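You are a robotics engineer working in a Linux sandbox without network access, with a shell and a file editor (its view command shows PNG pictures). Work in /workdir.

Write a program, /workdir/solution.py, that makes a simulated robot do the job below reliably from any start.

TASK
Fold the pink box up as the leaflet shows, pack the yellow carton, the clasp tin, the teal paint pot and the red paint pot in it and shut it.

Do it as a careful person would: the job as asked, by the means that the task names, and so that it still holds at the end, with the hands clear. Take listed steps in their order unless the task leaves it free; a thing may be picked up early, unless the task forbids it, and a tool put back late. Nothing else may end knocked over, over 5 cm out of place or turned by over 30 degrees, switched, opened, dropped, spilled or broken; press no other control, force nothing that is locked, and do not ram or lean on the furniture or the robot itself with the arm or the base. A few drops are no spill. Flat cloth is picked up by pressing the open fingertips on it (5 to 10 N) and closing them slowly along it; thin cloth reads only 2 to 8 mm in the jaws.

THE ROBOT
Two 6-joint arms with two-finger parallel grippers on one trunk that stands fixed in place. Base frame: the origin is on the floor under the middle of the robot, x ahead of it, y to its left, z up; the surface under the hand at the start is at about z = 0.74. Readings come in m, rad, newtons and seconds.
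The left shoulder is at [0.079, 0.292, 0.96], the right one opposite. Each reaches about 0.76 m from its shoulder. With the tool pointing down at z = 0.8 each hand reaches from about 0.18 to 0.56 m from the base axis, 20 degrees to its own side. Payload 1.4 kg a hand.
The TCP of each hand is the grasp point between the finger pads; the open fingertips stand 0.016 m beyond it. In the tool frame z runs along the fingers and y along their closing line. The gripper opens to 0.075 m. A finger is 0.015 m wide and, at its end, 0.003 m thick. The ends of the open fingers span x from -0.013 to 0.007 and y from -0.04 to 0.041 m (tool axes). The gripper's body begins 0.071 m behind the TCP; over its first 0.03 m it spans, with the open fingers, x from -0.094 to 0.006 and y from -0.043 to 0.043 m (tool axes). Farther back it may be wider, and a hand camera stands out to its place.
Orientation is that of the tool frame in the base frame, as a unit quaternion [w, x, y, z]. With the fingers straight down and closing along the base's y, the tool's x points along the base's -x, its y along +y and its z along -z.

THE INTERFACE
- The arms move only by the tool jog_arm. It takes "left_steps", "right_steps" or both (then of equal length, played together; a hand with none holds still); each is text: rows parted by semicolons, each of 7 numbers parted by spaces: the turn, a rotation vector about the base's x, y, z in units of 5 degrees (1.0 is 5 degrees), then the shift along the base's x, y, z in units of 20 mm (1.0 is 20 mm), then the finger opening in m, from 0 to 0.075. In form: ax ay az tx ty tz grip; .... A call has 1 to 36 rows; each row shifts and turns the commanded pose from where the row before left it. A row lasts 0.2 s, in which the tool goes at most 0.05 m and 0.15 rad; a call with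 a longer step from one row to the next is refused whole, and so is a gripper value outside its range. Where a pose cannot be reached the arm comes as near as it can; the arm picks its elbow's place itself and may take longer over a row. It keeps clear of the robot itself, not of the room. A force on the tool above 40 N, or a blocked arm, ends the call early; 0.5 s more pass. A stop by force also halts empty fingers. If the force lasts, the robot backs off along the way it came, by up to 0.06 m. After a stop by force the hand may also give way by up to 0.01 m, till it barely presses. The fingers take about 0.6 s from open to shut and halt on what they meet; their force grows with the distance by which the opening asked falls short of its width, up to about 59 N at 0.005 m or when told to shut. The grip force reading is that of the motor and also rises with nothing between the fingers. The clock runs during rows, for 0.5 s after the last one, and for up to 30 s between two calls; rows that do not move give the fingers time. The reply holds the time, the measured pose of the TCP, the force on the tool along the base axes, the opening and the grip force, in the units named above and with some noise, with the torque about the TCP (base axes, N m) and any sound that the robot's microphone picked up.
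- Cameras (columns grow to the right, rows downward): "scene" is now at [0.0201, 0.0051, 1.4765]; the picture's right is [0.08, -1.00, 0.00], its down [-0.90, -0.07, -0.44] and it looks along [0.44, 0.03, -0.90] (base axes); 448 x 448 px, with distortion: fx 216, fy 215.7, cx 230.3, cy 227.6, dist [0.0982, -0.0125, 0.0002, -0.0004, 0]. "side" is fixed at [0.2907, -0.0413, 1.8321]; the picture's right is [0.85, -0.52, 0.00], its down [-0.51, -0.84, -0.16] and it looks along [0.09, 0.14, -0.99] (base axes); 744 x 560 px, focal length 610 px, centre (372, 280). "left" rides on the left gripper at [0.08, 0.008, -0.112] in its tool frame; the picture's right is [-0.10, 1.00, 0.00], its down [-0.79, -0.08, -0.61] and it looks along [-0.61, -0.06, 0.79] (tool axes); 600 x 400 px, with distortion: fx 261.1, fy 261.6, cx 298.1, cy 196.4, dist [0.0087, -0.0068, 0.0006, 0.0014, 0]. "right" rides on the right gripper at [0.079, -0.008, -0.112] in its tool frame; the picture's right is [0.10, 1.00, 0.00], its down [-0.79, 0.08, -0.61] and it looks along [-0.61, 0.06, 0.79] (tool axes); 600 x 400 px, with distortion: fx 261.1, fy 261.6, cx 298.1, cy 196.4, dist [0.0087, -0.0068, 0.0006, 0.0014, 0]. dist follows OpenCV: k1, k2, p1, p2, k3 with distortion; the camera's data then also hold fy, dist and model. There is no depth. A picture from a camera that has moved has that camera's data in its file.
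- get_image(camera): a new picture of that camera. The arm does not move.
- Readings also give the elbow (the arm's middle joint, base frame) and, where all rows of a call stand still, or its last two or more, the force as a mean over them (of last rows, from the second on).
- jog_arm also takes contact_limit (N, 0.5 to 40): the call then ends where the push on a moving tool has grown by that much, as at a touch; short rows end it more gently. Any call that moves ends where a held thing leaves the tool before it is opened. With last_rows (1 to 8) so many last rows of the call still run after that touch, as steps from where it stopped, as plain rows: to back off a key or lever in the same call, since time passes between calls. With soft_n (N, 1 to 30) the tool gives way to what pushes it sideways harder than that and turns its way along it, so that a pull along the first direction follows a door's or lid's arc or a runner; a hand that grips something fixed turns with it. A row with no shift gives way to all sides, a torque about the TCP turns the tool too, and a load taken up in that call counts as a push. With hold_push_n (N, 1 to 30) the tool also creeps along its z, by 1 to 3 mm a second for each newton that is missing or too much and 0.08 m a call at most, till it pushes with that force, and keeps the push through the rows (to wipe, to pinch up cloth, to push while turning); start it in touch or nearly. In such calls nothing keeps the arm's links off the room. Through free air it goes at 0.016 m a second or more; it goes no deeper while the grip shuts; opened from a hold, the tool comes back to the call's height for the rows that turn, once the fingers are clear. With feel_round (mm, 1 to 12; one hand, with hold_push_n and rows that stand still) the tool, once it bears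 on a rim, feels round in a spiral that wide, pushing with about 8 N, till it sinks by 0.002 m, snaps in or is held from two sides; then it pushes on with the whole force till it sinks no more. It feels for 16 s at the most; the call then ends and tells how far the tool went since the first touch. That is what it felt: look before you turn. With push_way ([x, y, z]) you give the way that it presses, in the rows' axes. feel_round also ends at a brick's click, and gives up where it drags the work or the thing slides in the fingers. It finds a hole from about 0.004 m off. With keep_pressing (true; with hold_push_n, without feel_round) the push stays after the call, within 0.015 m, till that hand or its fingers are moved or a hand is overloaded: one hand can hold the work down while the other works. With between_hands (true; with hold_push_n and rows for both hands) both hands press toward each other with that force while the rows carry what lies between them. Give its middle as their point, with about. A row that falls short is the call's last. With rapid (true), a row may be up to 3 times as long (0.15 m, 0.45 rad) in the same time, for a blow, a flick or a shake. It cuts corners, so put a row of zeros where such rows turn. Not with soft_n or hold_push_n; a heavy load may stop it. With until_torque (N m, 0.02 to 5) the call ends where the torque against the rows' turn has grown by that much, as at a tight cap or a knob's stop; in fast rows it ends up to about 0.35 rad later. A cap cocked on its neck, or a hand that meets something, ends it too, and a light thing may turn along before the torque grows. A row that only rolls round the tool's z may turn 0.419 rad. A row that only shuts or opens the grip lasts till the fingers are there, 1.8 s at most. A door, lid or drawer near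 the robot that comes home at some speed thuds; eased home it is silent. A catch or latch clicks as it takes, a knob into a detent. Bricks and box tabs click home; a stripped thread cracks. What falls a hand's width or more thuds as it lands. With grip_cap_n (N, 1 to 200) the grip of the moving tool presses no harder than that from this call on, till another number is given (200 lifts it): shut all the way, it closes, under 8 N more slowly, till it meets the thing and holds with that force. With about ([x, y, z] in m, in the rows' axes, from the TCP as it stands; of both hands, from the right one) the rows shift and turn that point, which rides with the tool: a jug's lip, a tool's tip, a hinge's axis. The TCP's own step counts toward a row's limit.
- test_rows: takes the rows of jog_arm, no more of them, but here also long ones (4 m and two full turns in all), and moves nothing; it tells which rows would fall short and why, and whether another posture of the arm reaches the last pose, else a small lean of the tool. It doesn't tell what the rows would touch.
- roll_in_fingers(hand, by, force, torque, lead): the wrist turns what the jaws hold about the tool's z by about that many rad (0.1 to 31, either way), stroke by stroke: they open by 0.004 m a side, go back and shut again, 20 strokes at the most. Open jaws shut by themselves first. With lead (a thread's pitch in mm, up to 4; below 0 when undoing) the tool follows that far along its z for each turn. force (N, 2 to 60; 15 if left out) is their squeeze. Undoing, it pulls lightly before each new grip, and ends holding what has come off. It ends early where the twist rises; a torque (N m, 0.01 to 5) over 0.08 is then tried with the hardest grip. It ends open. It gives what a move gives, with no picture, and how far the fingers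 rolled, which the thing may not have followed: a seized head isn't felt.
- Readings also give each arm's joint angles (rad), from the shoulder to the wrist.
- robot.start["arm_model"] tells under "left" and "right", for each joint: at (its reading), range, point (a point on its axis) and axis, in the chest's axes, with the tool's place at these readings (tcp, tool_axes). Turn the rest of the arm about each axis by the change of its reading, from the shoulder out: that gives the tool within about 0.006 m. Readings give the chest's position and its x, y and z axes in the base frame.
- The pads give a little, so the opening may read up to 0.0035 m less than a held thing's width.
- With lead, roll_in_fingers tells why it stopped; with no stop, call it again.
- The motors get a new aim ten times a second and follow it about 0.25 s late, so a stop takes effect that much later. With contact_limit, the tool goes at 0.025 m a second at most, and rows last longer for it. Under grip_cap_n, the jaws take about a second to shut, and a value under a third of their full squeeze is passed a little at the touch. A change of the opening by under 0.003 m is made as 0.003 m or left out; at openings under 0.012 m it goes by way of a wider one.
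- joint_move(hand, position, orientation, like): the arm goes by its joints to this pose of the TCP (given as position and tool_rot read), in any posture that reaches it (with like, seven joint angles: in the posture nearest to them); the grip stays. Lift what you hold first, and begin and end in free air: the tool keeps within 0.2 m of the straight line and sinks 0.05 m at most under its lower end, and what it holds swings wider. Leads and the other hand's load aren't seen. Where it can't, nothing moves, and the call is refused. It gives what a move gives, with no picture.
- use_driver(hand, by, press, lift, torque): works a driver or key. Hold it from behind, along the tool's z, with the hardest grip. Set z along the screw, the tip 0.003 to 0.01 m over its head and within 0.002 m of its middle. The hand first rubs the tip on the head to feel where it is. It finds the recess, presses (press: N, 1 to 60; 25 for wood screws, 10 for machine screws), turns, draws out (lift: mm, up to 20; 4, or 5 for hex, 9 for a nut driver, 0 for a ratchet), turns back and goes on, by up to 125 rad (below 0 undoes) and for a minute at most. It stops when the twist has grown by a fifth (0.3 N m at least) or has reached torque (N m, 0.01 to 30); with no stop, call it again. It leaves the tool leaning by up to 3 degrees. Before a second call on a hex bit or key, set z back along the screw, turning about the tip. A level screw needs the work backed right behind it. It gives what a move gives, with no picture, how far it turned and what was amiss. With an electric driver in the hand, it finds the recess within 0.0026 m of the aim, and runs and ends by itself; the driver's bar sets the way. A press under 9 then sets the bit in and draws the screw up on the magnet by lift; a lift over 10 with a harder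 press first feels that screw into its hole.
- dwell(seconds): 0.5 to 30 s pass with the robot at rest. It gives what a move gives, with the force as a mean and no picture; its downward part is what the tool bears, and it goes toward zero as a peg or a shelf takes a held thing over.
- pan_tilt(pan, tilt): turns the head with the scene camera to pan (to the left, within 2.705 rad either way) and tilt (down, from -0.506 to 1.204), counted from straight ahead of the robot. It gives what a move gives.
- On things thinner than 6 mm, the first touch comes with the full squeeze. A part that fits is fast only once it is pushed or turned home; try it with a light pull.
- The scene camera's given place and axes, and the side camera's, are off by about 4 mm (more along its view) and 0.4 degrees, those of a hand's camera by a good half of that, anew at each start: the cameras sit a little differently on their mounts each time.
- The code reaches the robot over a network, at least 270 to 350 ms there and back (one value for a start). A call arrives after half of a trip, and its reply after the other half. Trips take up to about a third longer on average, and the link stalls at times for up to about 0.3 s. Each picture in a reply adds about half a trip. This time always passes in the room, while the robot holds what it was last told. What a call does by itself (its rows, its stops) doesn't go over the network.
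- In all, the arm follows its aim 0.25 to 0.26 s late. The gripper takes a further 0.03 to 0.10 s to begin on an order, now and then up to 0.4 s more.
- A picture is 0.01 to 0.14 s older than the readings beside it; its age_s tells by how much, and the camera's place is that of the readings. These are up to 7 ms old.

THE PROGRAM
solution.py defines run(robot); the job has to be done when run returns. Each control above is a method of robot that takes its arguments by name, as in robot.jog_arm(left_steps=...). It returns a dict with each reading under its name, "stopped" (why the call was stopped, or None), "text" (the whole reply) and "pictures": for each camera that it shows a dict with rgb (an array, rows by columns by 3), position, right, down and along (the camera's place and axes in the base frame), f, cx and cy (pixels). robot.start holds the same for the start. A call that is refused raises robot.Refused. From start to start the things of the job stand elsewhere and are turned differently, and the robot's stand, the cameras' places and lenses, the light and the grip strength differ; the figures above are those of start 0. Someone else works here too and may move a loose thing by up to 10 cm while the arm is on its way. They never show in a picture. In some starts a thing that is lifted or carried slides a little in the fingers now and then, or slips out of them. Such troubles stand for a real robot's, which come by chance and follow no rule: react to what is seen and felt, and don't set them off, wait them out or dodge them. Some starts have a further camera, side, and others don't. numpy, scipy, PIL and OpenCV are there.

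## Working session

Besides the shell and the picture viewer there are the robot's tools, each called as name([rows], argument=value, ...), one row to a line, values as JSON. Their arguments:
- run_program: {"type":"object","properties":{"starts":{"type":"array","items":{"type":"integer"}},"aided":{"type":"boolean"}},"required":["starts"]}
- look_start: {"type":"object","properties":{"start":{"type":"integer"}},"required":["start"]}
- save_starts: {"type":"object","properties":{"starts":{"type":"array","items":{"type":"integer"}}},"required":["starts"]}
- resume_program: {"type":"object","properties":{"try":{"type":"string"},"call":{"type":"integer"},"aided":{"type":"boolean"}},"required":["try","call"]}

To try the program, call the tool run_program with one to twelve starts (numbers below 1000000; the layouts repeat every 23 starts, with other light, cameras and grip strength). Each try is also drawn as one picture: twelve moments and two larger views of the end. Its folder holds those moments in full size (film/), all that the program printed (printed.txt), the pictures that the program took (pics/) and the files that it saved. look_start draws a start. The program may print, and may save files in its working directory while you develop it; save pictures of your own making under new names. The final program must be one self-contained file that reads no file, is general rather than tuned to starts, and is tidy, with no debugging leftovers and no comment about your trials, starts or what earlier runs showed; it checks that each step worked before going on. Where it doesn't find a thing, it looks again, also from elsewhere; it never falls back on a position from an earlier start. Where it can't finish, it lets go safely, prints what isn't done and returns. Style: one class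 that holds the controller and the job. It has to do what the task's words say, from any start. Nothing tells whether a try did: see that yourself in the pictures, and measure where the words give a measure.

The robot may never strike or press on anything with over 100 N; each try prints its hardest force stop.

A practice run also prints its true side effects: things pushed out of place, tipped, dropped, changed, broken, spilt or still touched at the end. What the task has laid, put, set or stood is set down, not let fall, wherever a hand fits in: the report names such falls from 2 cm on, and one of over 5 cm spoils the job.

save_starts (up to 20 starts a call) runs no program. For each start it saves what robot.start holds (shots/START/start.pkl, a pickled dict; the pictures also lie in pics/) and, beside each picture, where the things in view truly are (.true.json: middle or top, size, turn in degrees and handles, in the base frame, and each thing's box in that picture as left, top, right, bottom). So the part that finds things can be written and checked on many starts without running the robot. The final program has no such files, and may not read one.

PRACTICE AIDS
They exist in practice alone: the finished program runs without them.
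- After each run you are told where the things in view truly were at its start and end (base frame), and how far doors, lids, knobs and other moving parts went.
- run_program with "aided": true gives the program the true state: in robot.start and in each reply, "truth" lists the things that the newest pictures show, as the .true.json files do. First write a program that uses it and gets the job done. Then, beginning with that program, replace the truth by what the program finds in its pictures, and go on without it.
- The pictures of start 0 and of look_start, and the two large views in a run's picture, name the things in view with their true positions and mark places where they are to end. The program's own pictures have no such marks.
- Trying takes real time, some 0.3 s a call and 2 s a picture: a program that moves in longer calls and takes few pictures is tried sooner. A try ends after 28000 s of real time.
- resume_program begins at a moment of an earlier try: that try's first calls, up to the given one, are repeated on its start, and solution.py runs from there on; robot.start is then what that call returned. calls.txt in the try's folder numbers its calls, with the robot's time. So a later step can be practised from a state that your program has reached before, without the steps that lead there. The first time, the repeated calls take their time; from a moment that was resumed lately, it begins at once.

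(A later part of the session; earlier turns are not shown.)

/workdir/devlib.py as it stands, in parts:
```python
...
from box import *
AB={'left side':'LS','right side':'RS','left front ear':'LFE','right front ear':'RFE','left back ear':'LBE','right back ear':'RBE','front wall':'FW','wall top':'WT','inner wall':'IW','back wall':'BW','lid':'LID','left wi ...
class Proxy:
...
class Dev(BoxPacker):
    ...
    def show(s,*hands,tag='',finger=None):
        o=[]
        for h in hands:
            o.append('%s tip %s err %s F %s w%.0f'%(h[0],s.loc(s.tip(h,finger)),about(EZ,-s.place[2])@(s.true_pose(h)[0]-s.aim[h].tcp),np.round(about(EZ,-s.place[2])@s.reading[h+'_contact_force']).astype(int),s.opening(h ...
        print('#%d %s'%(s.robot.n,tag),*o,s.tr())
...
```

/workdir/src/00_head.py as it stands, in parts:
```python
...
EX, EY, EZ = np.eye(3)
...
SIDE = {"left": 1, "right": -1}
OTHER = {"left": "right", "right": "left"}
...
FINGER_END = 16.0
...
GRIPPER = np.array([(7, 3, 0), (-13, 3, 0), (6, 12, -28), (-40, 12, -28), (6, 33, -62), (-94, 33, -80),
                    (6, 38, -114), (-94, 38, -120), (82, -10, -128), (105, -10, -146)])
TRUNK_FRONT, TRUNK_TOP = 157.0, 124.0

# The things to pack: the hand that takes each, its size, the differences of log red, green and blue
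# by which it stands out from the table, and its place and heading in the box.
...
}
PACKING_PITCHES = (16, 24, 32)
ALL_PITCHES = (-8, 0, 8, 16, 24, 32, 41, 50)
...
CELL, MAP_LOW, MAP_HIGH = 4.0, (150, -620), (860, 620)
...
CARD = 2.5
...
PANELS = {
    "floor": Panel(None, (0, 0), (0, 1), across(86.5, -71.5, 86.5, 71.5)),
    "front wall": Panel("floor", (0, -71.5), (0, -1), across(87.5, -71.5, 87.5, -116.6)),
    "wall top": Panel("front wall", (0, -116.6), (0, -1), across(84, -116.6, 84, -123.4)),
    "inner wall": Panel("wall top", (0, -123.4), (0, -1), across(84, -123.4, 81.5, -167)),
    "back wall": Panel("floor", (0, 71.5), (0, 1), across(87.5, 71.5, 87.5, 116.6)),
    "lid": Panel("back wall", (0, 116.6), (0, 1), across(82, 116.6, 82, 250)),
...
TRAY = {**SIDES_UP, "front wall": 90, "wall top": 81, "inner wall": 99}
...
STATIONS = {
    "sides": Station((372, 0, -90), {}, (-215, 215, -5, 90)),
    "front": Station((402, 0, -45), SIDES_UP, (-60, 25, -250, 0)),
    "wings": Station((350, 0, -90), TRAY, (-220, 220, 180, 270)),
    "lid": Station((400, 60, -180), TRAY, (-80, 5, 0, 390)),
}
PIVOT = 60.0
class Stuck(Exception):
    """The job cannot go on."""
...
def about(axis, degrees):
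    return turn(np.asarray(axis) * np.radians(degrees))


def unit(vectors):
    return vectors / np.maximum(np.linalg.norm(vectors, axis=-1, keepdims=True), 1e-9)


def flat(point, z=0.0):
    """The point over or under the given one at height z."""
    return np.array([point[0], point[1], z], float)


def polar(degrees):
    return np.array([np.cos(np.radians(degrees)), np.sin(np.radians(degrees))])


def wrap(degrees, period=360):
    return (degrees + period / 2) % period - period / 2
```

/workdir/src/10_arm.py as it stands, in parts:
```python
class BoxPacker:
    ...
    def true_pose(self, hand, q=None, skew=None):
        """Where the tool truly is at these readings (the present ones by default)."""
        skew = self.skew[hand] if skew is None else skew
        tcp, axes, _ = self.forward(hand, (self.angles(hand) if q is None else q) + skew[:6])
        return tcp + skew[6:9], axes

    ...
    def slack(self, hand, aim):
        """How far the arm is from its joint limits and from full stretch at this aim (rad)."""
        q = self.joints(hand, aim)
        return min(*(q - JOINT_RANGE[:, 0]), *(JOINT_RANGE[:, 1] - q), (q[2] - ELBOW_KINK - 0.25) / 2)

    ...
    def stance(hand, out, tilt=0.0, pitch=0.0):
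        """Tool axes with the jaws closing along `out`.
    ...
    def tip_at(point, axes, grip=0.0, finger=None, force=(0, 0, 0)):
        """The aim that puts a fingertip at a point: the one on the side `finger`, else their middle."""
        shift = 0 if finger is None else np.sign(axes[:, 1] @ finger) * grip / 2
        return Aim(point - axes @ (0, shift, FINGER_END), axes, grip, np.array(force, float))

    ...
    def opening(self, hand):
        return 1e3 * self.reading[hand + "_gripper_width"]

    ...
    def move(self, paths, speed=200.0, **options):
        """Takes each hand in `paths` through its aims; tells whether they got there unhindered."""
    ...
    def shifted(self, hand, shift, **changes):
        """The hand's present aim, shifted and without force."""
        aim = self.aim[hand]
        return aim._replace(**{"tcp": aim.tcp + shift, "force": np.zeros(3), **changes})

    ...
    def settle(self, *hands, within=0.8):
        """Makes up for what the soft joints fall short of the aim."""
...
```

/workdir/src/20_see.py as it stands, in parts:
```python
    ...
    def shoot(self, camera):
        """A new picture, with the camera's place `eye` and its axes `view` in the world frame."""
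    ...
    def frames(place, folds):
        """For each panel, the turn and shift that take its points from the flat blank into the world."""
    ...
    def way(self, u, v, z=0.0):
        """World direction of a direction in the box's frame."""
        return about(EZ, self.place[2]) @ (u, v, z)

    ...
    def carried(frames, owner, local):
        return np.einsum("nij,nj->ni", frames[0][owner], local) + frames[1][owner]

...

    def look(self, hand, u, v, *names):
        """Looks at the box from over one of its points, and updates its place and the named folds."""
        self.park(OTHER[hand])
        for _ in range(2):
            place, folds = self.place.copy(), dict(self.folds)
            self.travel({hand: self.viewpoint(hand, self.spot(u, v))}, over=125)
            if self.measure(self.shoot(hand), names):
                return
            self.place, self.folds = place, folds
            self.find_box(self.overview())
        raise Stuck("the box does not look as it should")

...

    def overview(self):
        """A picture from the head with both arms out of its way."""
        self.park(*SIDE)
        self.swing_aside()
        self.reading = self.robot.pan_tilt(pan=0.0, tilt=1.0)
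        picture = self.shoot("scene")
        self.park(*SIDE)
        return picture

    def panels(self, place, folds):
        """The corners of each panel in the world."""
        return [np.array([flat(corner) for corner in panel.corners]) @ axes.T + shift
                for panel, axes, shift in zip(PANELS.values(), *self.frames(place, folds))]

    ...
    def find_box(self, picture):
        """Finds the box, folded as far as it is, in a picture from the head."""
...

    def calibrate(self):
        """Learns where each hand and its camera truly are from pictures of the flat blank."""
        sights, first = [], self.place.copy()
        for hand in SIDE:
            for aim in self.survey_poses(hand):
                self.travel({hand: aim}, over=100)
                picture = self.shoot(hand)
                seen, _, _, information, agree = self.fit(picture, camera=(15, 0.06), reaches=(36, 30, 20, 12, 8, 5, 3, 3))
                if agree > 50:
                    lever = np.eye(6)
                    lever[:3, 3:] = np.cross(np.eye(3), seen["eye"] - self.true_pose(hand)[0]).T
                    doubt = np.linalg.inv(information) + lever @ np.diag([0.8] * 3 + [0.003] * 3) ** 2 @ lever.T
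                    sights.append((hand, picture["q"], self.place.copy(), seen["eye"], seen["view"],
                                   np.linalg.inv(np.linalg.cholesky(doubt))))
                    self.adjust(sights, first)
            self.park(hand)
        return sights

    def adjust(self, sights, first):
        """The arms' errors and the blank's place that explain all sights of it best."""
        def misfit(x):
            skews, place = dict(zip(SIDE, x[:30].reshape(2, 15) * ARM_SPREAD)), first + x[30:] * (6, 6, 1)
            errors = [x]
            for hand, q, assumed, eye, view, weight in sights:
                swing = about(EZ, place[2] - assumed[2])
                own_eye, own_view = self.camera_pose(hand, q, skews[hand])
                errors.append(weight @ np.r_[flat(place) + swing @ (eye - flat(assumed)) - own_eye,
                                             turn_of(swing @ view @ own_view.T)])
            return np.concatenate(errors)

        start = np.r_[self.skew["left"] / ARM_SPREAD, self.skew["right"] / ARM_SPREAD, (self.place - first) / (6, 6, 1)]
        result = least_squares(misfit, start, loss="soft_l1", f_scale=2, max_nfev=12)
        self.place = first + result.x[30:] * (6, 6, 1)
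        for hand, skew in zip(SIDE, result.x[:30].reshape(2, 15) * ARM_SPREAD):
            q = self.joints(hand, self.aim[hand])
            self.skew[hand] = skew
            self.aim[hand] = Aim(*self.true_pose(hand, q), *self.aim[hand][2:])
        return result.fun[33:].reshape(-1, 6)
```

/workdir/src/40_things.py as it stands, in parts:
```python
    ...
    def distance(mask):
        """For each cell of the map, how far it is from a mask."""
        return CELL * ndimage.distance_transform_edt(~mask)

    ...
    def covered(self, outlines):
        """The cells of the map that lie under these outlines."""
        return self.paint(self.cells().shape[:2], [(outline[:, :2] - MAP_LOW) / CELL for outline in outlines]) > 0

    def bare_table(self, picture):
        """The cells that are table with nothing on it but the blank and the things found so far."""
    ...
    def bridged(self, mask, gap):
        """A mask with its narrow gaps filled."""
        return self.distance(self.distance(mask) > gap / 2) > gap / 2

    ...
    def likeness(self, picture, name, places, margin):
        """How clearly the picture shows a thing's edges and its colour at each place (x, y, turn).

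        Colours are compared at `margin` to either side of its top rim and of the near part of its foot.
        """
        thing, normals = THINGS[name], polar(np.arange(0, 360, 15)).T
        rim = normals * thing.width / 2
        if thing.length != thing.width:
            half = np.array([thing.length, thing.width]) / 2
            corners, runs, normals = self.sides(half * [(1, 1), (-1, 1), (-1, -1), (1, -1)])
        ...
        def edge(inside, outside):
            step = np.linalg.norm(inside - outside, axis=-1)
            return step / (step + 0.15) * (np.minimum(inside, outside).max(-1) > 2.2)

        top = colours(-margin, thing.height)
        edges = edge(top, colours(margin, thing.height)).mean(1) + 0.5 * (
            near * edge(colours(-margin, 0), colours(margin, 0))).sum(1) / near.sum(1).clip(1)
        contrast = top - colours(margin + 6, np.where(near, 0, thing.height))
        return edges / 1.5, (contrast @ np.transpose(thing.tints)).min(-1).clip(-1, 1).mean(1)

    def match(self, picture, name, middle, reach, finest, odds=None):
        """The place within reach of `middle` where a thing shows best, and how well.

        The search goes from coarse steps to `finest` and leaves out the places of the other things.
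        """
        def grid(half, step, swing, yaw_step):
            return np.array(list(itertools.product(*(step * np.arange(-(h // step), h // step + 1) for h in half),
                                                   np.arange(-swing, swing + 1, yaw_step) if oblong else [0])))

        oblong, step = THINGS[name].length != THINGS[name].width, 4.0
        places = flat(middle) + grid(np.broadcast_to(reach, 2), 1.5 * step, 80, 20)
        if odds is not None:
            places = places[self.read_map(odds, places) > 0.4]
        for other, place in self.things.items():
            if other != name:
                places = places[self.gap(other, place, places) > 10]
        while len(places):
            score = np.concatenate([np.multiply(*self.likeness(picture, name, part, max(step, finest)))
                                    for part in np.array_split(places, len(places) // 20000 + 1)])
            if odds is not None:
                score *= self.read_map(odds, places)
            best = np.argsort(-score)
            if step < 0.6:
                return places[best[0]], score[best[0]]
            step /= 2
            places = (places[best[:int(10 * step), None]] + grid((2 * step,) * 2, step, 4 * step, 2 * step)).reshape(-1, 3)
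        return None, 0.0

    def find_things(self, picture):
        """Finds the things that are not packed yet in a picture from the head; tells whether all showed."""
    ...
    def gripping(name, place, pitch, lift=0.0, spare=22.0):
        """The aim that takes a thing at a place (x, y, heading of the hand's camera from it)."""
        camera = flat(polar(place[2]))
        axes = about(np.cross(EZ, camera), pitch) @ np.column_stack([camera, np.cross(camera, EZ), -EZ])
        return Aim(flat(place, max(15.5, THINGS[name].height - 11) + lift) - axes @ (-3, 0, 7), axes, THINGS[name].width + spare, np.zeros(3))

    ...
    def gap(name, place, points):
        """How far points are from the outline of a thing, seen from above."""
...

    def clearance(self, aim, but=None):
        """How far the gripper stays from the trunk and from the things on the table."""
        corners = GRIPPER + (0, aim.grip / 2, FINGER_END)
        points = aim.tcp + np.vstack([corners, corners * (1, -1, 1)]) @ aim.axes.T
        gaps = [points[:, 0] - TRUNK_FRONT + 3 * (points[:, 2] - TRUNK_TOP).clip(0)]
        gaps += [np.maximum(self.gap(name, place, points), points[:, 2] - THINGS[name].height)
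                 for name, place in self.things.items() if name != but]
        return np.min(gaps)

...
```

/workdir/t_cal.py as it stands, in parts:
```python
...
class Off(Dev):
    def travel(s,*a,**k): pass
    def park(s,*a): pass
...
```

```bash
cd /workdir && python - <<'EOF'
p='src/00_head.py'; s=open(p).read()
a=s.index('# The things to pack'); b=s.index('PACKING_PITCHES')
s=s[:a]+'''# The things to pack: the hand that takes each, its size, the sums of log red, green and blue by which it
# stands out from the table, how far its shape alone counts from near, and its place and heading in the box.
Thing = namedtuple("Thing", "hand length width height tints shape slot")
THINGS = {
    "yellow carton": Thing("right", 85, 48, 26, [(3, 3, -3)], 0.6, (29, 20, 0)),
    "clasp tin": Thing("right", 50, 50, 22, [(3, 3, 3)], 1.0, (-45, 20, 0)),
    "teal paint pot": Thing("left", 34, 34, 32, [(-4, 4, 0), (-4, -2, 6)], 0.5, (-32, -29, -90)),
    "red paint pot": Thing("left", 34, 34, 32, [(4, -4, 0), (6, 10, -16)], 0.5, (32, -29, -90)),
}
'''+s[b:]
open(p,'w').write(s)

p='src/40_things.py'; s=open(p).read()
s=s.replace('''"""How clearly the picture shows a thing's edges and its colour at each place (x, y, turn).''','''"""How clearly the picture shows a thing, by its edges and its colour, at each place (x, y, turn).''')
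s=s.replace('''        return edges / 1.5, (contrast @ np.transpose(thing.tints)).min(-1).clip(-1, 1).mean(1)
''','''        tint = (contrast @ np.transpose(thing.tints)).min(-1).clip(-1, 1).mean(1)
        return edges / 1.5 * tint.clip(thing.shape if "q" in picture else 0)
''')
s=s.replace("np.multiply(*self.likeness(picture, name, part, max(step, finest)))","self.likeness(picture, name, part, max(step, finest))")
a=s.index('    def clearance(')
s=s[:a]+'''    def raised_card(self):
        """Points on the edges of the box that stand above the table."""
        points = self.carried(self.frames(self.place, self.folds), *self.rims[:2])
        return points[points[:, 2] > 6]

    def clearance(self, aim, card, but):
        """How far the gripper stays from the trunk, from raised card and from all things but one."""
        corners = GRIPPER + (0, aim.grip / 2, FINGER_END)
        points = aim.tcp + np.vstack([corners, corners * (1, -1, 1)]) @ aim.axes.T
        apart = points[:, None] - card
        gaps = [points[:, 0] - TRUNK_FRONT + 3 * (points[:, 2] - TRUNK_TOP).clip(0),
                np.maximum(np.hypot(apart[..., 0], apart[..., 1]), apart[..., 2]).min(1, initial=99) - 4]
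        gaps += [np.maximum(self.gap(name, place, points), points[:, 2] - THINGS[name].height)
                 for name, place in self.things.items() if name != but]
        return np.min(gaps)

    def best_grasp(self, name, place, pitches):
        """The heading and pitch in which a thing at this place is taken most easily, and how easily (1: well)."""
        thing, card = THINGS[name], self.raised_card()
        home = np.degrees(np.arctan2(300 * SIDE[thing.hand] - place[1], 60 - place[0]))
        grasps = []
        for heading in place[2] + np.arange(0, 360, 15 if thing.length == thing.width else 180):
            for pitch in pitches:
                aims = [self.gripping(name, (*place[:2], heading), pitch, lift) for lift in (0, 55)]
                ease = min(1, min(self.slack(thing.hand, aim) for aim in aims) / 0.15, self.clearance(aims[0], card, name) / 15)
                grasps.append((ease - abs(pitch - 22) / 200 - abs(wrap(heading - home)) / 900, wrap(heading), pitch, ease))
        return max(grasps)[1:]

    def seek_things(self):
        """Looks for the things from the head, and again with the head turned if one does not show."""
        if not any(self.find_things(self.overview(pan)) for pan in (0, -0.4, 0.4)):
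            raise Stuck("not all of the things can be seen")

    def take(self, name, pitches):
        """Closes in on a thing till two looks agree, and grips it. Gives the pitch, or None if that failed."""
        thing, hand = THINGS[name], THINGS[name].hand
        self.park(OTHER[hand])
        for look in range(5):
            expected = self.things[name]
            heading, pitch, ease = self.best_grasp(name, expected, pitches)
            if ease < 0:
                return None
            hover = self.gripping(name, (*expected[:2], heading), pitch, 45 if look else 60)
            self.travel({hand: hover}, over=self.headroom(hand, hover))
            self.settle(hand, within=1.5)
            place, score = self.match(self.shoot(hand), name, expected, 80, 1.3)
            moved = np.linalg.norm(place[:2] - expected[:2])
            self.note("seen", name, place, score, moved)
            if score < (0.3 if moved < 12 else 0.53):
                break
            self.things[name] = np.array([*place[:2], place[2] if thing.length != thing.width else heading])
            if look and moved < 3:
                place[2] = heading + wrap(self.things[name][2] - heading, 180)
                aim = self.gripping(name, place, pitch)
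                if (self.go(hand, aim._replace(tcp=aim.tcp + 36 * EZ), aim, speed=80)
                        and self.go(hand, aim._replace(grip=0), grip_cap_n=18) and self.holds(name)):
                    self.things[name] = place
                    return pitch
                self.release(hand, aim.grip)
                break
        self.seek_things()
        return None

    def holds(self, name):
        return abs(self.opening(THINGS[name].hand) + 1 - THINGS[name].width) < 4

    def headroom(self, hand, goal):
        """How high a hand has to travel: low for a short way, else over all that stands on the table."""
        return 60 if np.linalg.norm(goal.tcp - self.aim[hand].tcp) < 40 else 125

    def put(self, name, pitch, goal, floor=0.0):
        """Carries the gripped thing low over what is in the way and sets it down; tells whether that worked."""
        thing, hand, start, card = THINGS[name], THINGS[name].hand, self.things[name], self.raised_card()
        base = np.array([60, 300 * SIDE[hand]])
        homes = [np.degrees(np.arctan2(*(base - place[:2])[::-1])) for place in (start, goal)]
        swing = wrap(homes[1] - homes[0]) + wrap(goal[2] - homes[1]) - wrap(start[2] - homes[0])
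        parts = np.linspace(0, 1, 3 + int(np.linalg.norm(goal[:2] - start[:2]) / 25 + abs(swing) / 20))
        places = start + parts[:, None] * (*(goal - start)[:2], swing)
        lifts = [max(30, card[self.gap(name, place, card) < 35, 2].max(initial=0),
                     *(THINGS[other].height for other in self.things if other != name)) + 11 for place in places]
        aims = [self.gripping(name, place, pitch, lift)._replace(grip=0) for place, lift in zip(places, lifts)]
        down = self.gripping(name, goal, pitch, floor, 9)
        done = self.go(hand, *aims, speed=140) and self.holds(name)
        if done:
            self.settle(hand, within=1.2)
            done = self.go(hand, down._replace(grip=0), speed=60) and self.holds(name)
            self.settle(hand, within=1.5)
        self.release(hand, down.grip if done else 75)
        self.things[name] = goal
        if not done:
            self.seek_things()
        return done

    def stations(self):
        return [np.add(station.place, (0, self.lane, 0)) for station in STATIONS.values()]

    def swept(self):
        """The cells that the box and the hands beside it pass over during the whole job."""
        strokes = [self.place]
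        while len(strokes) < 8:
            strokes.append(self.next_stroke(strokes[-1]))
        outlines = []
        for start, end in zip(strokes, strokes[1:]):
            outlines += [panel for part in np.linspace(0, 1, 7) for panel in self.panels(self.on_stroke(start, end, part), {})]
        places = self.stations()
        for start, end, station in zip([places[0], *places], places, STATIONS.values()):
            outlines += [panel for place in np.linspace(start, end, 13) for panel in self.panels(place, station.folds)]
            left, right, near, far = station.room
            outlines.append(flat(end) + np.array([(left, near, 0), (right, near, 0), (right, far, 0), (left, far, 0)])
                            @ about(EZ, end[2]).T)
        return self.covered(outlines)

    def choose_lane(self):
        """Puts the work in the middle of the free stretch of the table, as far as both hands reach there."""
        free = self.table[55:105].all(0)
        labels = ndimage.label(free)[0]
        widest = np.flatnonzero(labels == np.bincount(labels[free]).argmax())
        self.lane = float(np.clip(MAP_LOW[1] + CELL * widest.mean() + 30, -70, 40))

    def spare_place(self, name, pitch, swept):
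        """The nearest place off the box's way, on bare table, from which a thing is easy to take again."""
        thing, cells = THINGS[name], self.cells()
        room = np.minimum(self.distance(swept) - 22, self.distance(~self.table) - 12)
        for other, place in self.things.items():
            if other != name:
                room = np.minimum(room, self.gap(other, place, cells) - 30)
        reach = np.linalg.norm(cells - (60, 300 * SIDE[thing.hand]), axis=-1)
        cost = (np.linalg.norm(cells - self.things[name][:2], axis=-1) + 3 * (reach - 480).clip(0)
                + 3 * (290 - reach).clip(0) + 1e3 * (SIDE[thing.hand] * (cells[..., 1] - self.lane) < 0)
                + 8 * (thing.length / 2 + 10 - room).clip(0))
        cost[room < thing.width / 2] = np.inf
        for index in np.argsort(cost[::3, ::3], axis=None)[:300]:
            place = flat(cells[::3, ::3].reshape(-1, 2)[index], 0)
            heading, _, ease = self.best_grasp(name, place, (pitch,))
            if ease > 0.5 and self.best_grasp(name, place, PACKING_PITCHES)[2] > 0.7:
                return flat(place, heading)
        raise Stuck(f"there is no room to put the {name} aside")

    def put_aside(self, name, swept):
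        pitch = self.take(name, ALL_PITCHES)
        if pitch is not None:
            self.put(name, pitch, self.spare_place(name, pitch, swept))

    def clear_the_way(self):
        """Puts those things aside that the box or the hands would meet."""
        swept = self.swept()
        for _ in range(12):
            in_way = [name for name, place in self.things.items() if self.gap(name, place, self.cells()[swept]).min() < 12]
            if not in_way:
                return
            self.put_aside(min(in_way, key=lambda name: (THINGS[name].hand, -THINGS[name].length)), swept)
        raise Stuck("the table could not be cleared for the box")

    def pack(self, name):
        """Sets a thing in its place in the box, and sees that it is there."""
        thing = THINGS[name]
        for _ in range(6):
            if self.best_grasp(name, self.things[name], PACKING_PITCHES)[2] < 0.4:
                self.put_aside(name, self.covered(self.panels(self.place, self.folds)))
                continue
            pitch = self.take(name, PACKING_PITCHES)
            slot = flat(self.spot(*thing.slot[:2]), self.place[2] + thing.slot[2])
            if pitch is not None and self.put(name, pitch, slot, CARD):
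                self.packed.append(name)
                return
            self.look(thing.hand, 0, 0)
        raise Stuck(f"the {name} could not be put into the box")
'''
open(p,'w').write(s)

p='src/20_see.py'; s=open(p).read()
s=s.replace("def overview(self):","def overview(self, pan=0.0):").replace("pan_tilt(pan=0.0,","pan_tilt(pan=pan,")
a=s.index('    def calibrate(self):')
s=s[:a]+s[a:].replace('''            self.park(hand)
        return sights
''','''            self.park(hand)
        return all(sum(sight[0] == hand for sight in sights) >= 4 for hand in SIDE)
''').replace("        return result.fun[33:].reshape(-1, 6)\n","")
open(p,'w').write(s)
EOF
cat > src/30_fold.py <<'EOF'

    # ------------------------------------------------------------------ working on the card

    def press(self, spots, force, others=None):
        """Sets each hand's shut fingertips on its point, with its tool axes, and bears down.

        Hands in `others` go to their aims meanwhile.
        """
        goals = {hand: self.tip_at(point + 10 * EZ, axes) for hand, (point, axes) in spots.items()}
        self.travel({**goals, **(others or {})})
        self.settle(*goals, *(others or {}), within=1.5)
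        self.move({hand: [self.tip_at(point, axes), self.tip_at(point, axes), self.tip_at(point, axes, force=-force * EZ)]
                   for hand, (point, axes) in spots.items()}, speed=40)

    def let_go(self, *hands, rise=60.0):
        self.move({hand: [self.shifted(hand, 0 * EZ), self.shifted(hand, 8 * EZ), self.shifted(hand, rise * EZ)]
                   for hand in hands})

    def release(self, hand, grip):
        """Opens the fingers and rises from what they held."""
        self.go(hand, self.shifted(hand, 0 * EZ))
        self.go(hand, self.shifted(hand, 0 * EZ, grip=grip), grip_cap_n=200)
        self.go(hand, self.shifted(hand, 70 * EZ))

    def pitch_for(self, point):
        """How far forward a hand has to point to work at a place."""
        return float(np.clip((point[0] - 440) / 4, 0, 35))

    @staticmethod
    def pivot(place):
        """The middle of the flat blank."""
        return flat(place) + about(EZ, place[2]) @ EY * PIVOT

    def on_stroke(self, start, end, part):
        """The blank's place part of the way from one place to another."""
        yaw = start[2] + part * wrap(end[2] - start[2])
        return flat((1 - part) * self.pivot(start) + part * self.pivot(end) - self.pivot((0, 0, yaw)), yaw)

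    def next_stroke(self, place):
        """Where one stroke takes the blank: first to its station, and only there round."""
        goal = self.stations()[0]
        swing = wrap(goal[2] - place[2])
        most = 15 if np.linalg.norm(self.pivot(goal) - self.pivot(place)) > 30 else 48
        yaw = place[2] + np.clip(swing, -most, most)
        return flat(self.pivot(goal) - self.pivot((0, 0, yaw)), yaw)

    def slide(self, goal):
        """One stroke that draws the flat blank to a place, with a fingertip of each hand on it."""
        swing = wrap(goal[2] - self.place[2])

        def spot(hand, part):
            point = (self.pivot(self.on_stroke(self.place, goal, part))
                     + about(EZ, swing * (part - 0.5)) @ EY * 78 * SIDE[hand])
            return flat(point, CARD), self.stance(hand, EY, 12 * SIDE[hand], 10 + self.pitch_for(self.pivot(self.place)))

        def drawing(hand, part):
            heading = unit(spot(hand, part + 0.01)[0] - spot(hand, part)[0])
            return self.tip_at(*spot(hand, part), force=12 * (0.5 * heading - EZ))

        self.press({hand: spot(hand, 0) for hand in SIDE}, 12)
        self.move({hand: [drawing(hand, part) for part in np.linspace(0, 1, 11)] for hand in SIDE}, speed=60)
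        self.let_go(*SIDE)
        self.place = goal

    def lay_blank(self):
        """Brings the flat blank to its station, with the lid away from the robot."""
        for _ in range(10):
            off = self.place - self.stations()[0]
            if abs(off[0]) < 7 and abs(off[1]) < 15 and abs(wrap(off[2])) < 4:
                return
            self.slide(self.next_stroke(self.place))
            self.look("right", 0, 20)
        raise Stuck("the blank could not be laid straight")

    def crease(self, name):
        """Middle of the crease of a panel whose parent lies flat, and the way out from it."""
        panel = PANELS[name]
        return self.spot(*panel.crease, CARD / 2), self.way(*panel.out)

    def on_arc(self, name, radius, angle):
        """The point of a panel's underside at a distance from its crease, and the way it folds there."""
        middle, out = self.crease(name)
        cos, sin = polar(angle)
        normal = EZ * cos - out * sin
        return middle + radius * (out * cos + EZ * sin) - CARD / 2 * normal, normal

    def start_side(self, hand, raised):
        """Starts a side's crease: one hand holds the side down, the other lifts the card by its far edge.

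        An edge that lies flat is held by friction alone, so it is first lifted just a little. After
        that it stays off the table (it is `raised`), and the finger gets under it.
        """
        middle, out = self.crease(hand + " side")
        lifter, span = OTHER[hand], 218.5

        def lifting(angle, back=0.0, push=0.0, down=0.0, tilt=4.0):
            cos, sin = polar(angle)
            along = EZ * sin - out * cos
            return self.tip_at(middle + (span + back) * along - 0.5 * EZ, self.stance(lifter, -out, tilt),
                               75, -out, -push * along - down * EZ)

        def carrying(angle):
            return lifting(angle, np.interp(angle, (5, 45), (0, -14)), np.interp(angle, (5, 25), (5, 2)),
                           tilt=np.interp(angle, (0, 15), (12, 30)))

        ready = lifting(0, 6)._replace(tcp=lifting(0, 6).tcp + 8 * EZ)
        self.press({hand: (middle + 13 * out + CARD / 2 * EZ, self.stance(hand, out, 15))}, 28, {lifter: ready})
        for _ in range(0 if raised else 4):
            self.go(lifter, lifting(0, 6), lifting(0, 6, 0, 8), lifting(0, 2, 4, 8), lifting(0, 0, 8, 8),
                    lifting(0, 0, 11.5, 8), lifting(0, 0, 10.5, 4),
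                    *(lifting(angle, 0, 10.5) for angle in (0.5, 1, 3, 7, 12, 17, 22)), speed=28)
            held = np.linalg.norm(self.tip(lifter, -out) - middle) > span - 15
            self.go(lifter, *(lifting(angle, 0, 7) for angle in (16, 10, 6, 3) if held),
                    lifting(3 if held else 20, 12), ready, speed=100)
            if held:
                break
        self.go(lifter, lifting(0, 6, tilt=10), lifting(0, 6, 0, 5, 10), lifting(0, 2, 4, 5, 10), lifting(0, 0, 7, 4, 10),
                *map(carrying, (1, 3, 6, 10, 15)), speed=50)
        self.go(lifter, *map(carrying, np.linspace(20, 50, 7)), speed=80)
        self.go(lifter, *map(carrying, np.linspace(45, 14, 6)), speed=150)
        self.move({hand: [self.shifted(hand, 0 * EZ), self.shifted(hand, 30 * EZ)],
                   lifter: [*(lifting(angle, -5, 1, tilt=30) for angle in (10, 6, 3)), lifting(2, 14, tilt=30)]}, speed=100)

    def hold_floor(self, hand, force):
        """Holds the box down by its floor, off its middle on the hand's own side."""
        side = SIDE[hand]
        self.press({hand: (self.spot(-32 * side, 0, CARD), self.stance(hand, self.way(-side, 0), 18))}, force)

    def raise_side(self, hand):
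        """Folds a started side well past upright with a finger from underneath, so that it springs back to it."""
        name, goal = hand + " side", 151
        (middle, out), rest = self.crease(name), self.folds[name]

        def pushing(radius, angle, push=4.5):
            point, normal = self.on_arc(name, radius, angle)
            return self.tip_at(flat(point, max(point[2], 3)), self.stance(hand, out, 42), 30, out, push * normal)

        self.park(hand)
        self.hold_floor(OTHER[hand], 20)
        if rest < 30:
            start = pushing(55.5, 0, 0)
            self.travel({hand: start._replace(tcp=start.tcp + 5 * EZ)})
            self.settle(hand, within=1.5)
            self.go(hand, start, pushing(36.5, 0, 0)._replace(force=-2 * out - EZ), speed=30)
            self.go(hand, *(pushing(35.5, angle, 3.2) for angle in range(10, 71, 10)), speed=40)
            self.go(hand, pushing(37.5, 45, 0), pushing(43.5, 20, 0), pushing(49.5, 10, 0), speed=60)
            rest = 30
        else:
            self.travel({hand: pushing(55.5, max(rest - 50, 10), 0)})
        self.go(hand, pushing(29.5, max(rest - 40, 10), 0),
                *(pushing(29.5, angle) for angle in np.arange(goal, rest - 5, -12)[::-1]), speed=40)
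        offset = self.tip(hand, out) - middle
        if np.degrees(np.arctan2(offset[2], offset @ out)) < goal - 5:
            self.settle(hand)
        self.go(hand, *(pushing(33.5, angle, 0) for angle in np.arange(goal - 15, 69, -15)), speed=60)
        self.let_go(*SIDE)
        self.folds[name] = 81

    def fold_sides(self):
        sides = [hand + " side" for hand in SIDE]
        for attempt in range(4):
            for hand in SIDE:
                if self.folds[hand + " side"] < 8:
                    self.start_side(hand, raised=self.folds[OTHER[hand] + " side"] >= 8)
                    self.folds[hand + " side"] = 15
            self.let_go(*SIDE)
            self.look("right", 0, 0, *sides)
            if min(self.folds[name] for name in sides) >= 8:
                break
        else:
            raise Stuck("the side walls could not be lifted off the table")
        self.repeat("the side walls", {hand + " side": (72, partial(self.raise_side, hand)) for hand in SIDE})

    def repeat(self, what, steps, v=0.0):
        """Does the step for each panel, and again for those that are then seen short of their least angle."""
        for _ in range(4):
            short = [name for name, (least, _) in steps.items() if self.folds[name] < least]
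            if not short:
                return
            for name in short:
                steps[name][1]()
            self.look("right", 0, v, *steps)
        if any(self.folds[name] < least for name, (least, _) in steps.items()):
            raise Stuck(f"{what} would not stay folded")

    def fold_ear(self, hand, end):
        """Sweeps an ear round with one finger and pinches it against its side wall.

        The fingertip starts low and far out on the ear, or the side wall would lean in and jam it.
        """
        side, holder = SIDE[hand], OTHER[hand]
        inward = self.way(side, 0)

        def finger(a, b, tilt, pitch, roll, grip, push=(0, 0), z=24):
            axes = about(EZ, side * roll) @ self.stance(hand, -inward, tilt, pitch)
            point = self.spot(side * (a - 86.5), (68.2 + b) * (1 if end == "back" else -1), z)
            return self.tip_at(point, axes, grip, inward, self.way(side * push[0], push[1]))

        if end == "front":
            sweep = [finger(-28, 52, 25, 0, 0, 0), finger(-8, 52, 25, 0, 10, 0), finger(16, 48, 25, 0, 40, 0, (1, 0)),
                     finger(36, 34, 20, 3, 45, 20, (0.5, 1)), finger(44, 14, 5, 10, 15, 64, (0, 1.5), 26),
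                     finger(36, -6, 0, 10, 0, 58, (-0.5, 1.5), 26), finger(26, -14, 0, 10, 0, 36, (-1, 1))]
            pinch = finger(17, -16, 0, 10, 0, 21)
        else:
            sweep = [finger(-28, 42, 30, 0, 0, 0), finger(-6, 42, 30, 0, 0, 0), finger(16, 40, 30, 0, 0, 0, (1, 0)),
                     finger(32, 26, 25, 0, 0, 20, (0.5, -1)), finger(37, 4, 8, 0, 0, 60, (0, -1.5)),
                     finger(32, -16, 0, 0, 0, 54, (-0.5, -1.5)), finger(26, -25, 0, 0, 0, 36, (-1, -1))]
            pinch = finger(17, -27, 0, 0, 0, 21)
        if not self.aim[holder].force.any():
            self.let_go(hand, rise=90)
            self.park(hand)
            self.hold_floor(holder, 15)
        self.travel({hand: sweep[0]}, over=85)
        self.settle(hand, within=1.5)
        for aim in sweep[1:]:
            self.go(hand, aim, speed=60)
        self.go(hand, pinch, pinch, pinch, speed=30)
        back = [aim._replace(force=np.zeros(3)) for aim in sweep[:3:-1]]
        self.go(hand, *back, back[-1]._replace(tcp=back[-1].tcp + 45 * EZ), speed=80)
        self.folds[f"{hand} {end} ear"] = 80

    def fold_ears(self):
        self.repeat("the ears", {f"{hand} {end} ear": (66, partial(self.fold_ear, hand, end))
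                                 for hand in ("right", "left") for end in ("front", "back")})

    def grasp_side(self, hand):
        """Takes the side wall on the hand's own side between the fingers."""
        side = SIDE[hand]
        self.park(OTHER[hand])
        for _ in range(3):
            aim = self.tip_at(self.spot(-86.5 * side, 20, 14), self.stance(hand, self.way(side, 0)), 44)
            self.travel({hand: aim})
            self.settle(hand, within=1.5)
            self.go(hand, aim._replace(grip=0), grip_cap_n=30)
            if np.linalg.norm(self.true_pose(hand)[0] - aim.tcp) < 8:
                return
            self.release(hand, 44)
            self.look(hand, 0, 0)
        raise Stuck("the side wall could not be taken")

    def carry(self, hand, goal):
        """Draws the box that the hand holds over the table to another place."""
        aim, change = self.shifted(hand, 0 * EZ), goal - self.place
        change[2] = wrap(change[2])
        aims = []
        for part in np.linspace(0.1, 1, 10):
            swing = about(EZ, part * change[2])
            aims.append(aim._replace(tcp=flat(self.place + part * change) + swing @ (aim.tcp - flat(self.place)),
                                     axes=swing @ aim.axes))
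        self.go(hand, *aims, speed=80)
        self.settle(hand, within=1.5)
        self.place = self.place + change

    def at_front(self, hand, v, z, tilt, grip=0.0, force=(0, 0)):
        """The aim of the hand that works the front wall, by its finger on the lid's side."""
        back = self.way(0, 1)
        upright = np.column_stack([self.way(-SIDE[hand], 0), SIDE[hand] * back, -EZ])
        axes = about(self.way(1, 0), tilt) @ about(back, -15 * SIDE[hand]) @ upright
        point = self.spot(-SIDE[hand] * np.interp(v, (-150, -60), (22, 38)), v, z)
        return self.tip_at(point, axes, grip, back, self.way(0, *force))

    def roll_front(self, hand):
        """Raises the front wall and rolls the inner wall over the ears.

        The other hand holds a side wall. It lifts the box first, so that a finger gets under the edge.
        """
        holder = OTHER[hand]
        hold, finger = self.shifted(holder, 0 * EZ), partial(self.at_front, hand)

        def raising(angle):
            cos, sin = polar(angle)
            radius = np.interp(angle, (5, 25, 80), (92, 84, 79))
            return finger(-74 - radius * cos, 1 + radius * sin, np.interp(angle, (5, 40), (30, 38)),
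                          np.interp(angle, (40, 80), (0, 34)), (2.5, 1.5 * cos))

        self.travel({hand: finger(-179, 12, 30)})
        self.settle(hand, within=1.5)
        self.go(holder, hold._replace(tcp=hold.tcp + 55 * EZ), speed=60)
        self.go(hand, finger(-176, 8, 30), finger(-165, 8, 30, 0, (2, 0)), speed=30)
        self.move({hand: [raising(angle) for angle in np.linspace(7, 22, 9)],
                   holder: [hold._replace(tcp=hold.tcp + rise * EZ) for rise in np.linspace(48, 0, 8)]
                   + [hold._replace(force=-15 * EZ)]}, speed=60)
        for angle in 35, 50, 65, 80, 92:
            self.go(hand, raising(angle), speed=60)
        for step in [(-54, 81, 38, 38, (4, -2)), (-38, 70, 38, 44, (4, -4)), (-32, 52, 33, 50, (4, -6)),
                     (-35, 32, 20, 41, (4, -9)), (-42, 16, 6, 30, (4, -10)), (-43, 6, 0, 28, (3, -6)),
                     (-43, 6, 0, 28, (3, 0))]:
            self.insist(hand, finger(*step), speed=50)

    def insist(self, hand, aim, **options):
        """Goes to an aim, a second time if card that springs in the fingers ended the move."""
        return self.go(hand, aim, **options) or self.go(hand, aim, **options)

    def latch(self, hand):
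        """Squeezes the double wall, then eases the grip and slides down it, which draws the tabs in."""
        finger, self.clicks = partial(self.at_front, hand), 0
        for squeeze in 7, 10, 5:
            for aim in finger(-50, 10, 0, 20, (2, 0)), finger(-60, 15, 0):
                self.insist(hand, aim, speed=40, grip_cap_n=200)
            self.go(hand, finger(-60, 15, 0), grip_cap_n=squeeze)
            self.go(hand, finger(-60, 11, 0, 0, (0, -1.7 * squeeze)), speed=10)
            if self.clicks >= 2:
                break
        self.go(hand, finger(-60, 12, 0), finger(-38, 12, 0, 56), grip_cap_n=200)
        self.let_go(hand, rise=90)

    def fold_front(self):
        """Makes the double front wall; the left hand still holds the tray afterwards."""
        self.grasp_side("left")
        self.carry("left", self.stations()[1])
        self.folds["left side"] = 90
        self.look("right", 20, -40, parked=False)
        self.roll_front("right")
        self.latch("right")
        self.folds.update(TRAY)
        if self.clicks < 2:
            raise Stuck("the tabs of the inner wall did not snap in")

    def tip_tray(self, hand, angle):
        """Tips the held tray over its back edge, so that the table starts the back wall's crease."""
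        hold, edge = self.shifted(hand, 0 * EZ), self.spot(0, 71.5)

        def tipped(by):
            swing = about(self.way(1, 0), -by)
            return hold._replace(tcp=edge + swing @ (hold.tcp - edge), axes=swing @ hold.axes, force=-by / 12 * EZ)

        self.go(hand, hold, grip_cap_n=200)
        self.go(hand, *map(tipped, np.linspace(0, angle, 7)), tipped(angle), speed=40)
        self.go(hand, *map(tipped, np.linspace(angle, 0, 7)), speed=60)
        self.folds["back wall"] = 14

    def on_lid(self, u, v, wall, lid=0.0):
        """A point of the lid's inner face when the back wall and the lid are folded this far."""
        axes, shift = (part[list(PANELS).index("lid")]
                       for part in self.frames(self.place, {**self.folds, "back wall": wall, "lid": lid}))
        return shift + axes @ (u, v, CARD / 2)

    def fold_lid_part(self, hand, name, goal, stand):
        """Folds a wing or the flap: a finger goes under the hovering lid, which the other hand then holds down."""
        holder, (middle, out) = OTHER[hand], self.crease(name)
        axes, hover = self.stance(hand, out, 42, self.pitch_for(middle)), self.folds["back wall"]
        holding = self.stance(holder, -out, 20, 10 + self.pitch_for(middle))

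        def pushing(angle, push=0.0, radius=27.0):
            point, normal = self.on_arc(name, radius, angle)
            return self.tip_at(flat(point, max(point[2], 3)), axes, np.interp(angle, (20, 70), (70, 26)), out, push * normal)

        def pressing(wall, force=0.0):
            return self.tip_at(self.on_lid(*stand, wall), holding, force=-force * EZ)

        self.park(*SIDE)
        self.travel({hand: pushing(0, radius=66), holder: pressing(hover + 10)})
        self.settle(hand, holder, within=1.5)
        self.go(hand, pushing(0, radius=29), speed=80)
        self.go(holder, *map(pressing, np.linspace(hover, 0, 4)), pressing(0, 22), speed=40)
        self.go(hand, *(pushing(angle, 2 + angle / 25) for angle in np.arange(goal, 10, -15)[::-1]), speed=40)
        if goal == 180:
            self.go(hand, *[pushing(goal, 18)] * 12)
        self.go(hand, *(pushing(angle, radius=30) for angle in np.arange(goal - 15, goal / 2 - 25, -15)), speed=60)
        self.go(holder, pressing(0), pressing(hover / 2), pressing(hover + 5), speed=80)
        self.let_go(*SIDE)
        self.folds[name] = goal / 2

    def fold_lid(self):
        """Starts the back wall, folds the wings upright and the flap half way, where it stays springy."""
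        self.park("right")
        self.tip_tray("left", 48)
        self.carry("left", self.stations()[2])
        self.release("left", 44)
        self.look("right", 0, 40, "back wall")
        self.repeat("the wings", {hand + " wing": (86, partial(self.fold_lid_part, hand, hand + " wing", 180,
                                                               (-12 * SIDE[hand], 185))) for hand in ("right", "left")}, 110)
        self.grasp_side("left")
        self.carry("left", self.stations()[3])
        self.release("left", 44)
        self.look("right", 0, 100, "back wall")
        self.repeat("the flap", {"flap": (35, partial(self.fold_lid_part, "right", "flap", 105, (0, 185)))}, 100)

    def shut(self, hand):
        """Shuts the lid.

        One hand swings it over and then straddles its back corner, holding it down and backing the
        box. The other steadies the tray meanwhile, then bends the springy flap in behind the front wall.
        """
        guide, back = OTHER[hand], self.way(0, 1)

        def pushing(wall, lid, along, force=1.5, lean=42.0, grip=0.0):
            cos, sin = polar(wall + lid)
            normal = self.way(0, -sin, cos)
            point = self.on_lid(0, 116.6 + along, wall, lid) - (CARD + 1) * normal
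            return self.tip_at(flat(point, max(point[2], 5)), self.stance(hand, back, lean, 12), grip, -back, force * normal)

        def straddling(lean, force=4.0):
            return self.tip_at(self.spot(0, 72, 14), self.stance(hand, back, lean, 12), 75, back, -force * EZ)

        def guiding(v, z, push=0.0):
            return self.tip_at(self.spot(0, v, z), self.stance(guide, -back, 55, 10), 30, -back, push * back)

        self.park(*SIDE)
        self.press({guide: (self.spot(0, -66, 48), self.stance(guide, -back, 55, 10))}, 10, {hand: pushing(0, 0, 175, 0)})
        self.go(hand, pushing(0, 0, 128, 0), pushing(22, 3, 126), pushing(36, 7, 124), pushing(55, 11, 122),
                pushing(72, 11, 120), pushing(90, 11, 118), pushing(90, 30, 112), pushing(90, 45, 100, 2, 35),
                pushing(90, 56, 80, 2, 25), pushing(90, 63, 56, 3, 20), speed=80)
        self.go(hand, pushing(90, 63, 54, 3, 20, 75), pushing(90, 64, 54, 3, 35, 75), straddling(48), speed=60)
        self.settle(hand, within=1.5)
        self.go(guide, self.shifted(guide, 0 * EZ), guiding(-100, 62)._replace(grip=0), guiding(-112, 80), guiding(-98, 96), speed=60)
        self.settle(guide, within=1.5)
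        for step in (-82, 86, 1), (-68, 74, 4), (-54, 68, 6):
            self.go(guide, guiding(*step), speed=30)
        for lean, step in (44, (-54, 59, 6)), (39, (-55, 50, 6)), (33, (-66, 52, 2)), (30, (-100, 62)):
            self.move({hand: [straddling(lean, 6)], guide: [guiding(*step)]}, speed=15)
        self.press({guide: (self.spot(0, -45, 47.6), self.stance(guide, -back, 30, 10))}, 8)
        self.let_go(hand)
        self.let_go(guide)
        self.folds.update({"back wall": 90, "lid": 90, "flap": 90})
EOF
cat > src/50_job.py <<'EOF'

    # ------------------------------------------------------------------ the job

    def survey(self):
        """Finds the blank and the things, and calibrates the hands on the blank."""
        for pan in 0, -0.3, 0.3:
            if self.find_box(self.overview(pan)) and self.calibrate():
                break
        else:
            raise Stuck("the blank cannot be seen")
        picture = self.overview()
        if not self.find_things(picture):
            self.seek_things()
        self.table = self.bridged(self.bare_table(picture), 36)
        self.choose_lane()

    def pack_all(self):
        self.seek_things()
        for name in THINGS:
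            self.pack(name)

    def close(self):
        self.look("right", 0, 60)
        self.shut("right")

    def steps(self):
        return [self.survey, self.clear_the_way, self.lay_blank, self.fold_sides, self.fold_ears,
                self.fold_front, self.fold_lid, self.pack_all, self.close]

    def note(self, *words):
        pass
EOF
python - <<'EOF'
p='/workdir/src/20_see.py'; s=open(p).read()
s=s.replace('''    def look(self, hand, u, v, *names):''','''    def look(self, hand, u, v, *names, parked=True):''').replace('''        self.park(OTHER[hand])
        for _ in range(2):''','''        if self.aim[OTHER[hand]].force.any():
            self.let_go(OTHER[hand], rise=90)
        if parked:
            self.park(OTHER[hand])
        for _ in range(2):''')
open(p,'w').write(s)
EOF
```

```text
(no output)
```

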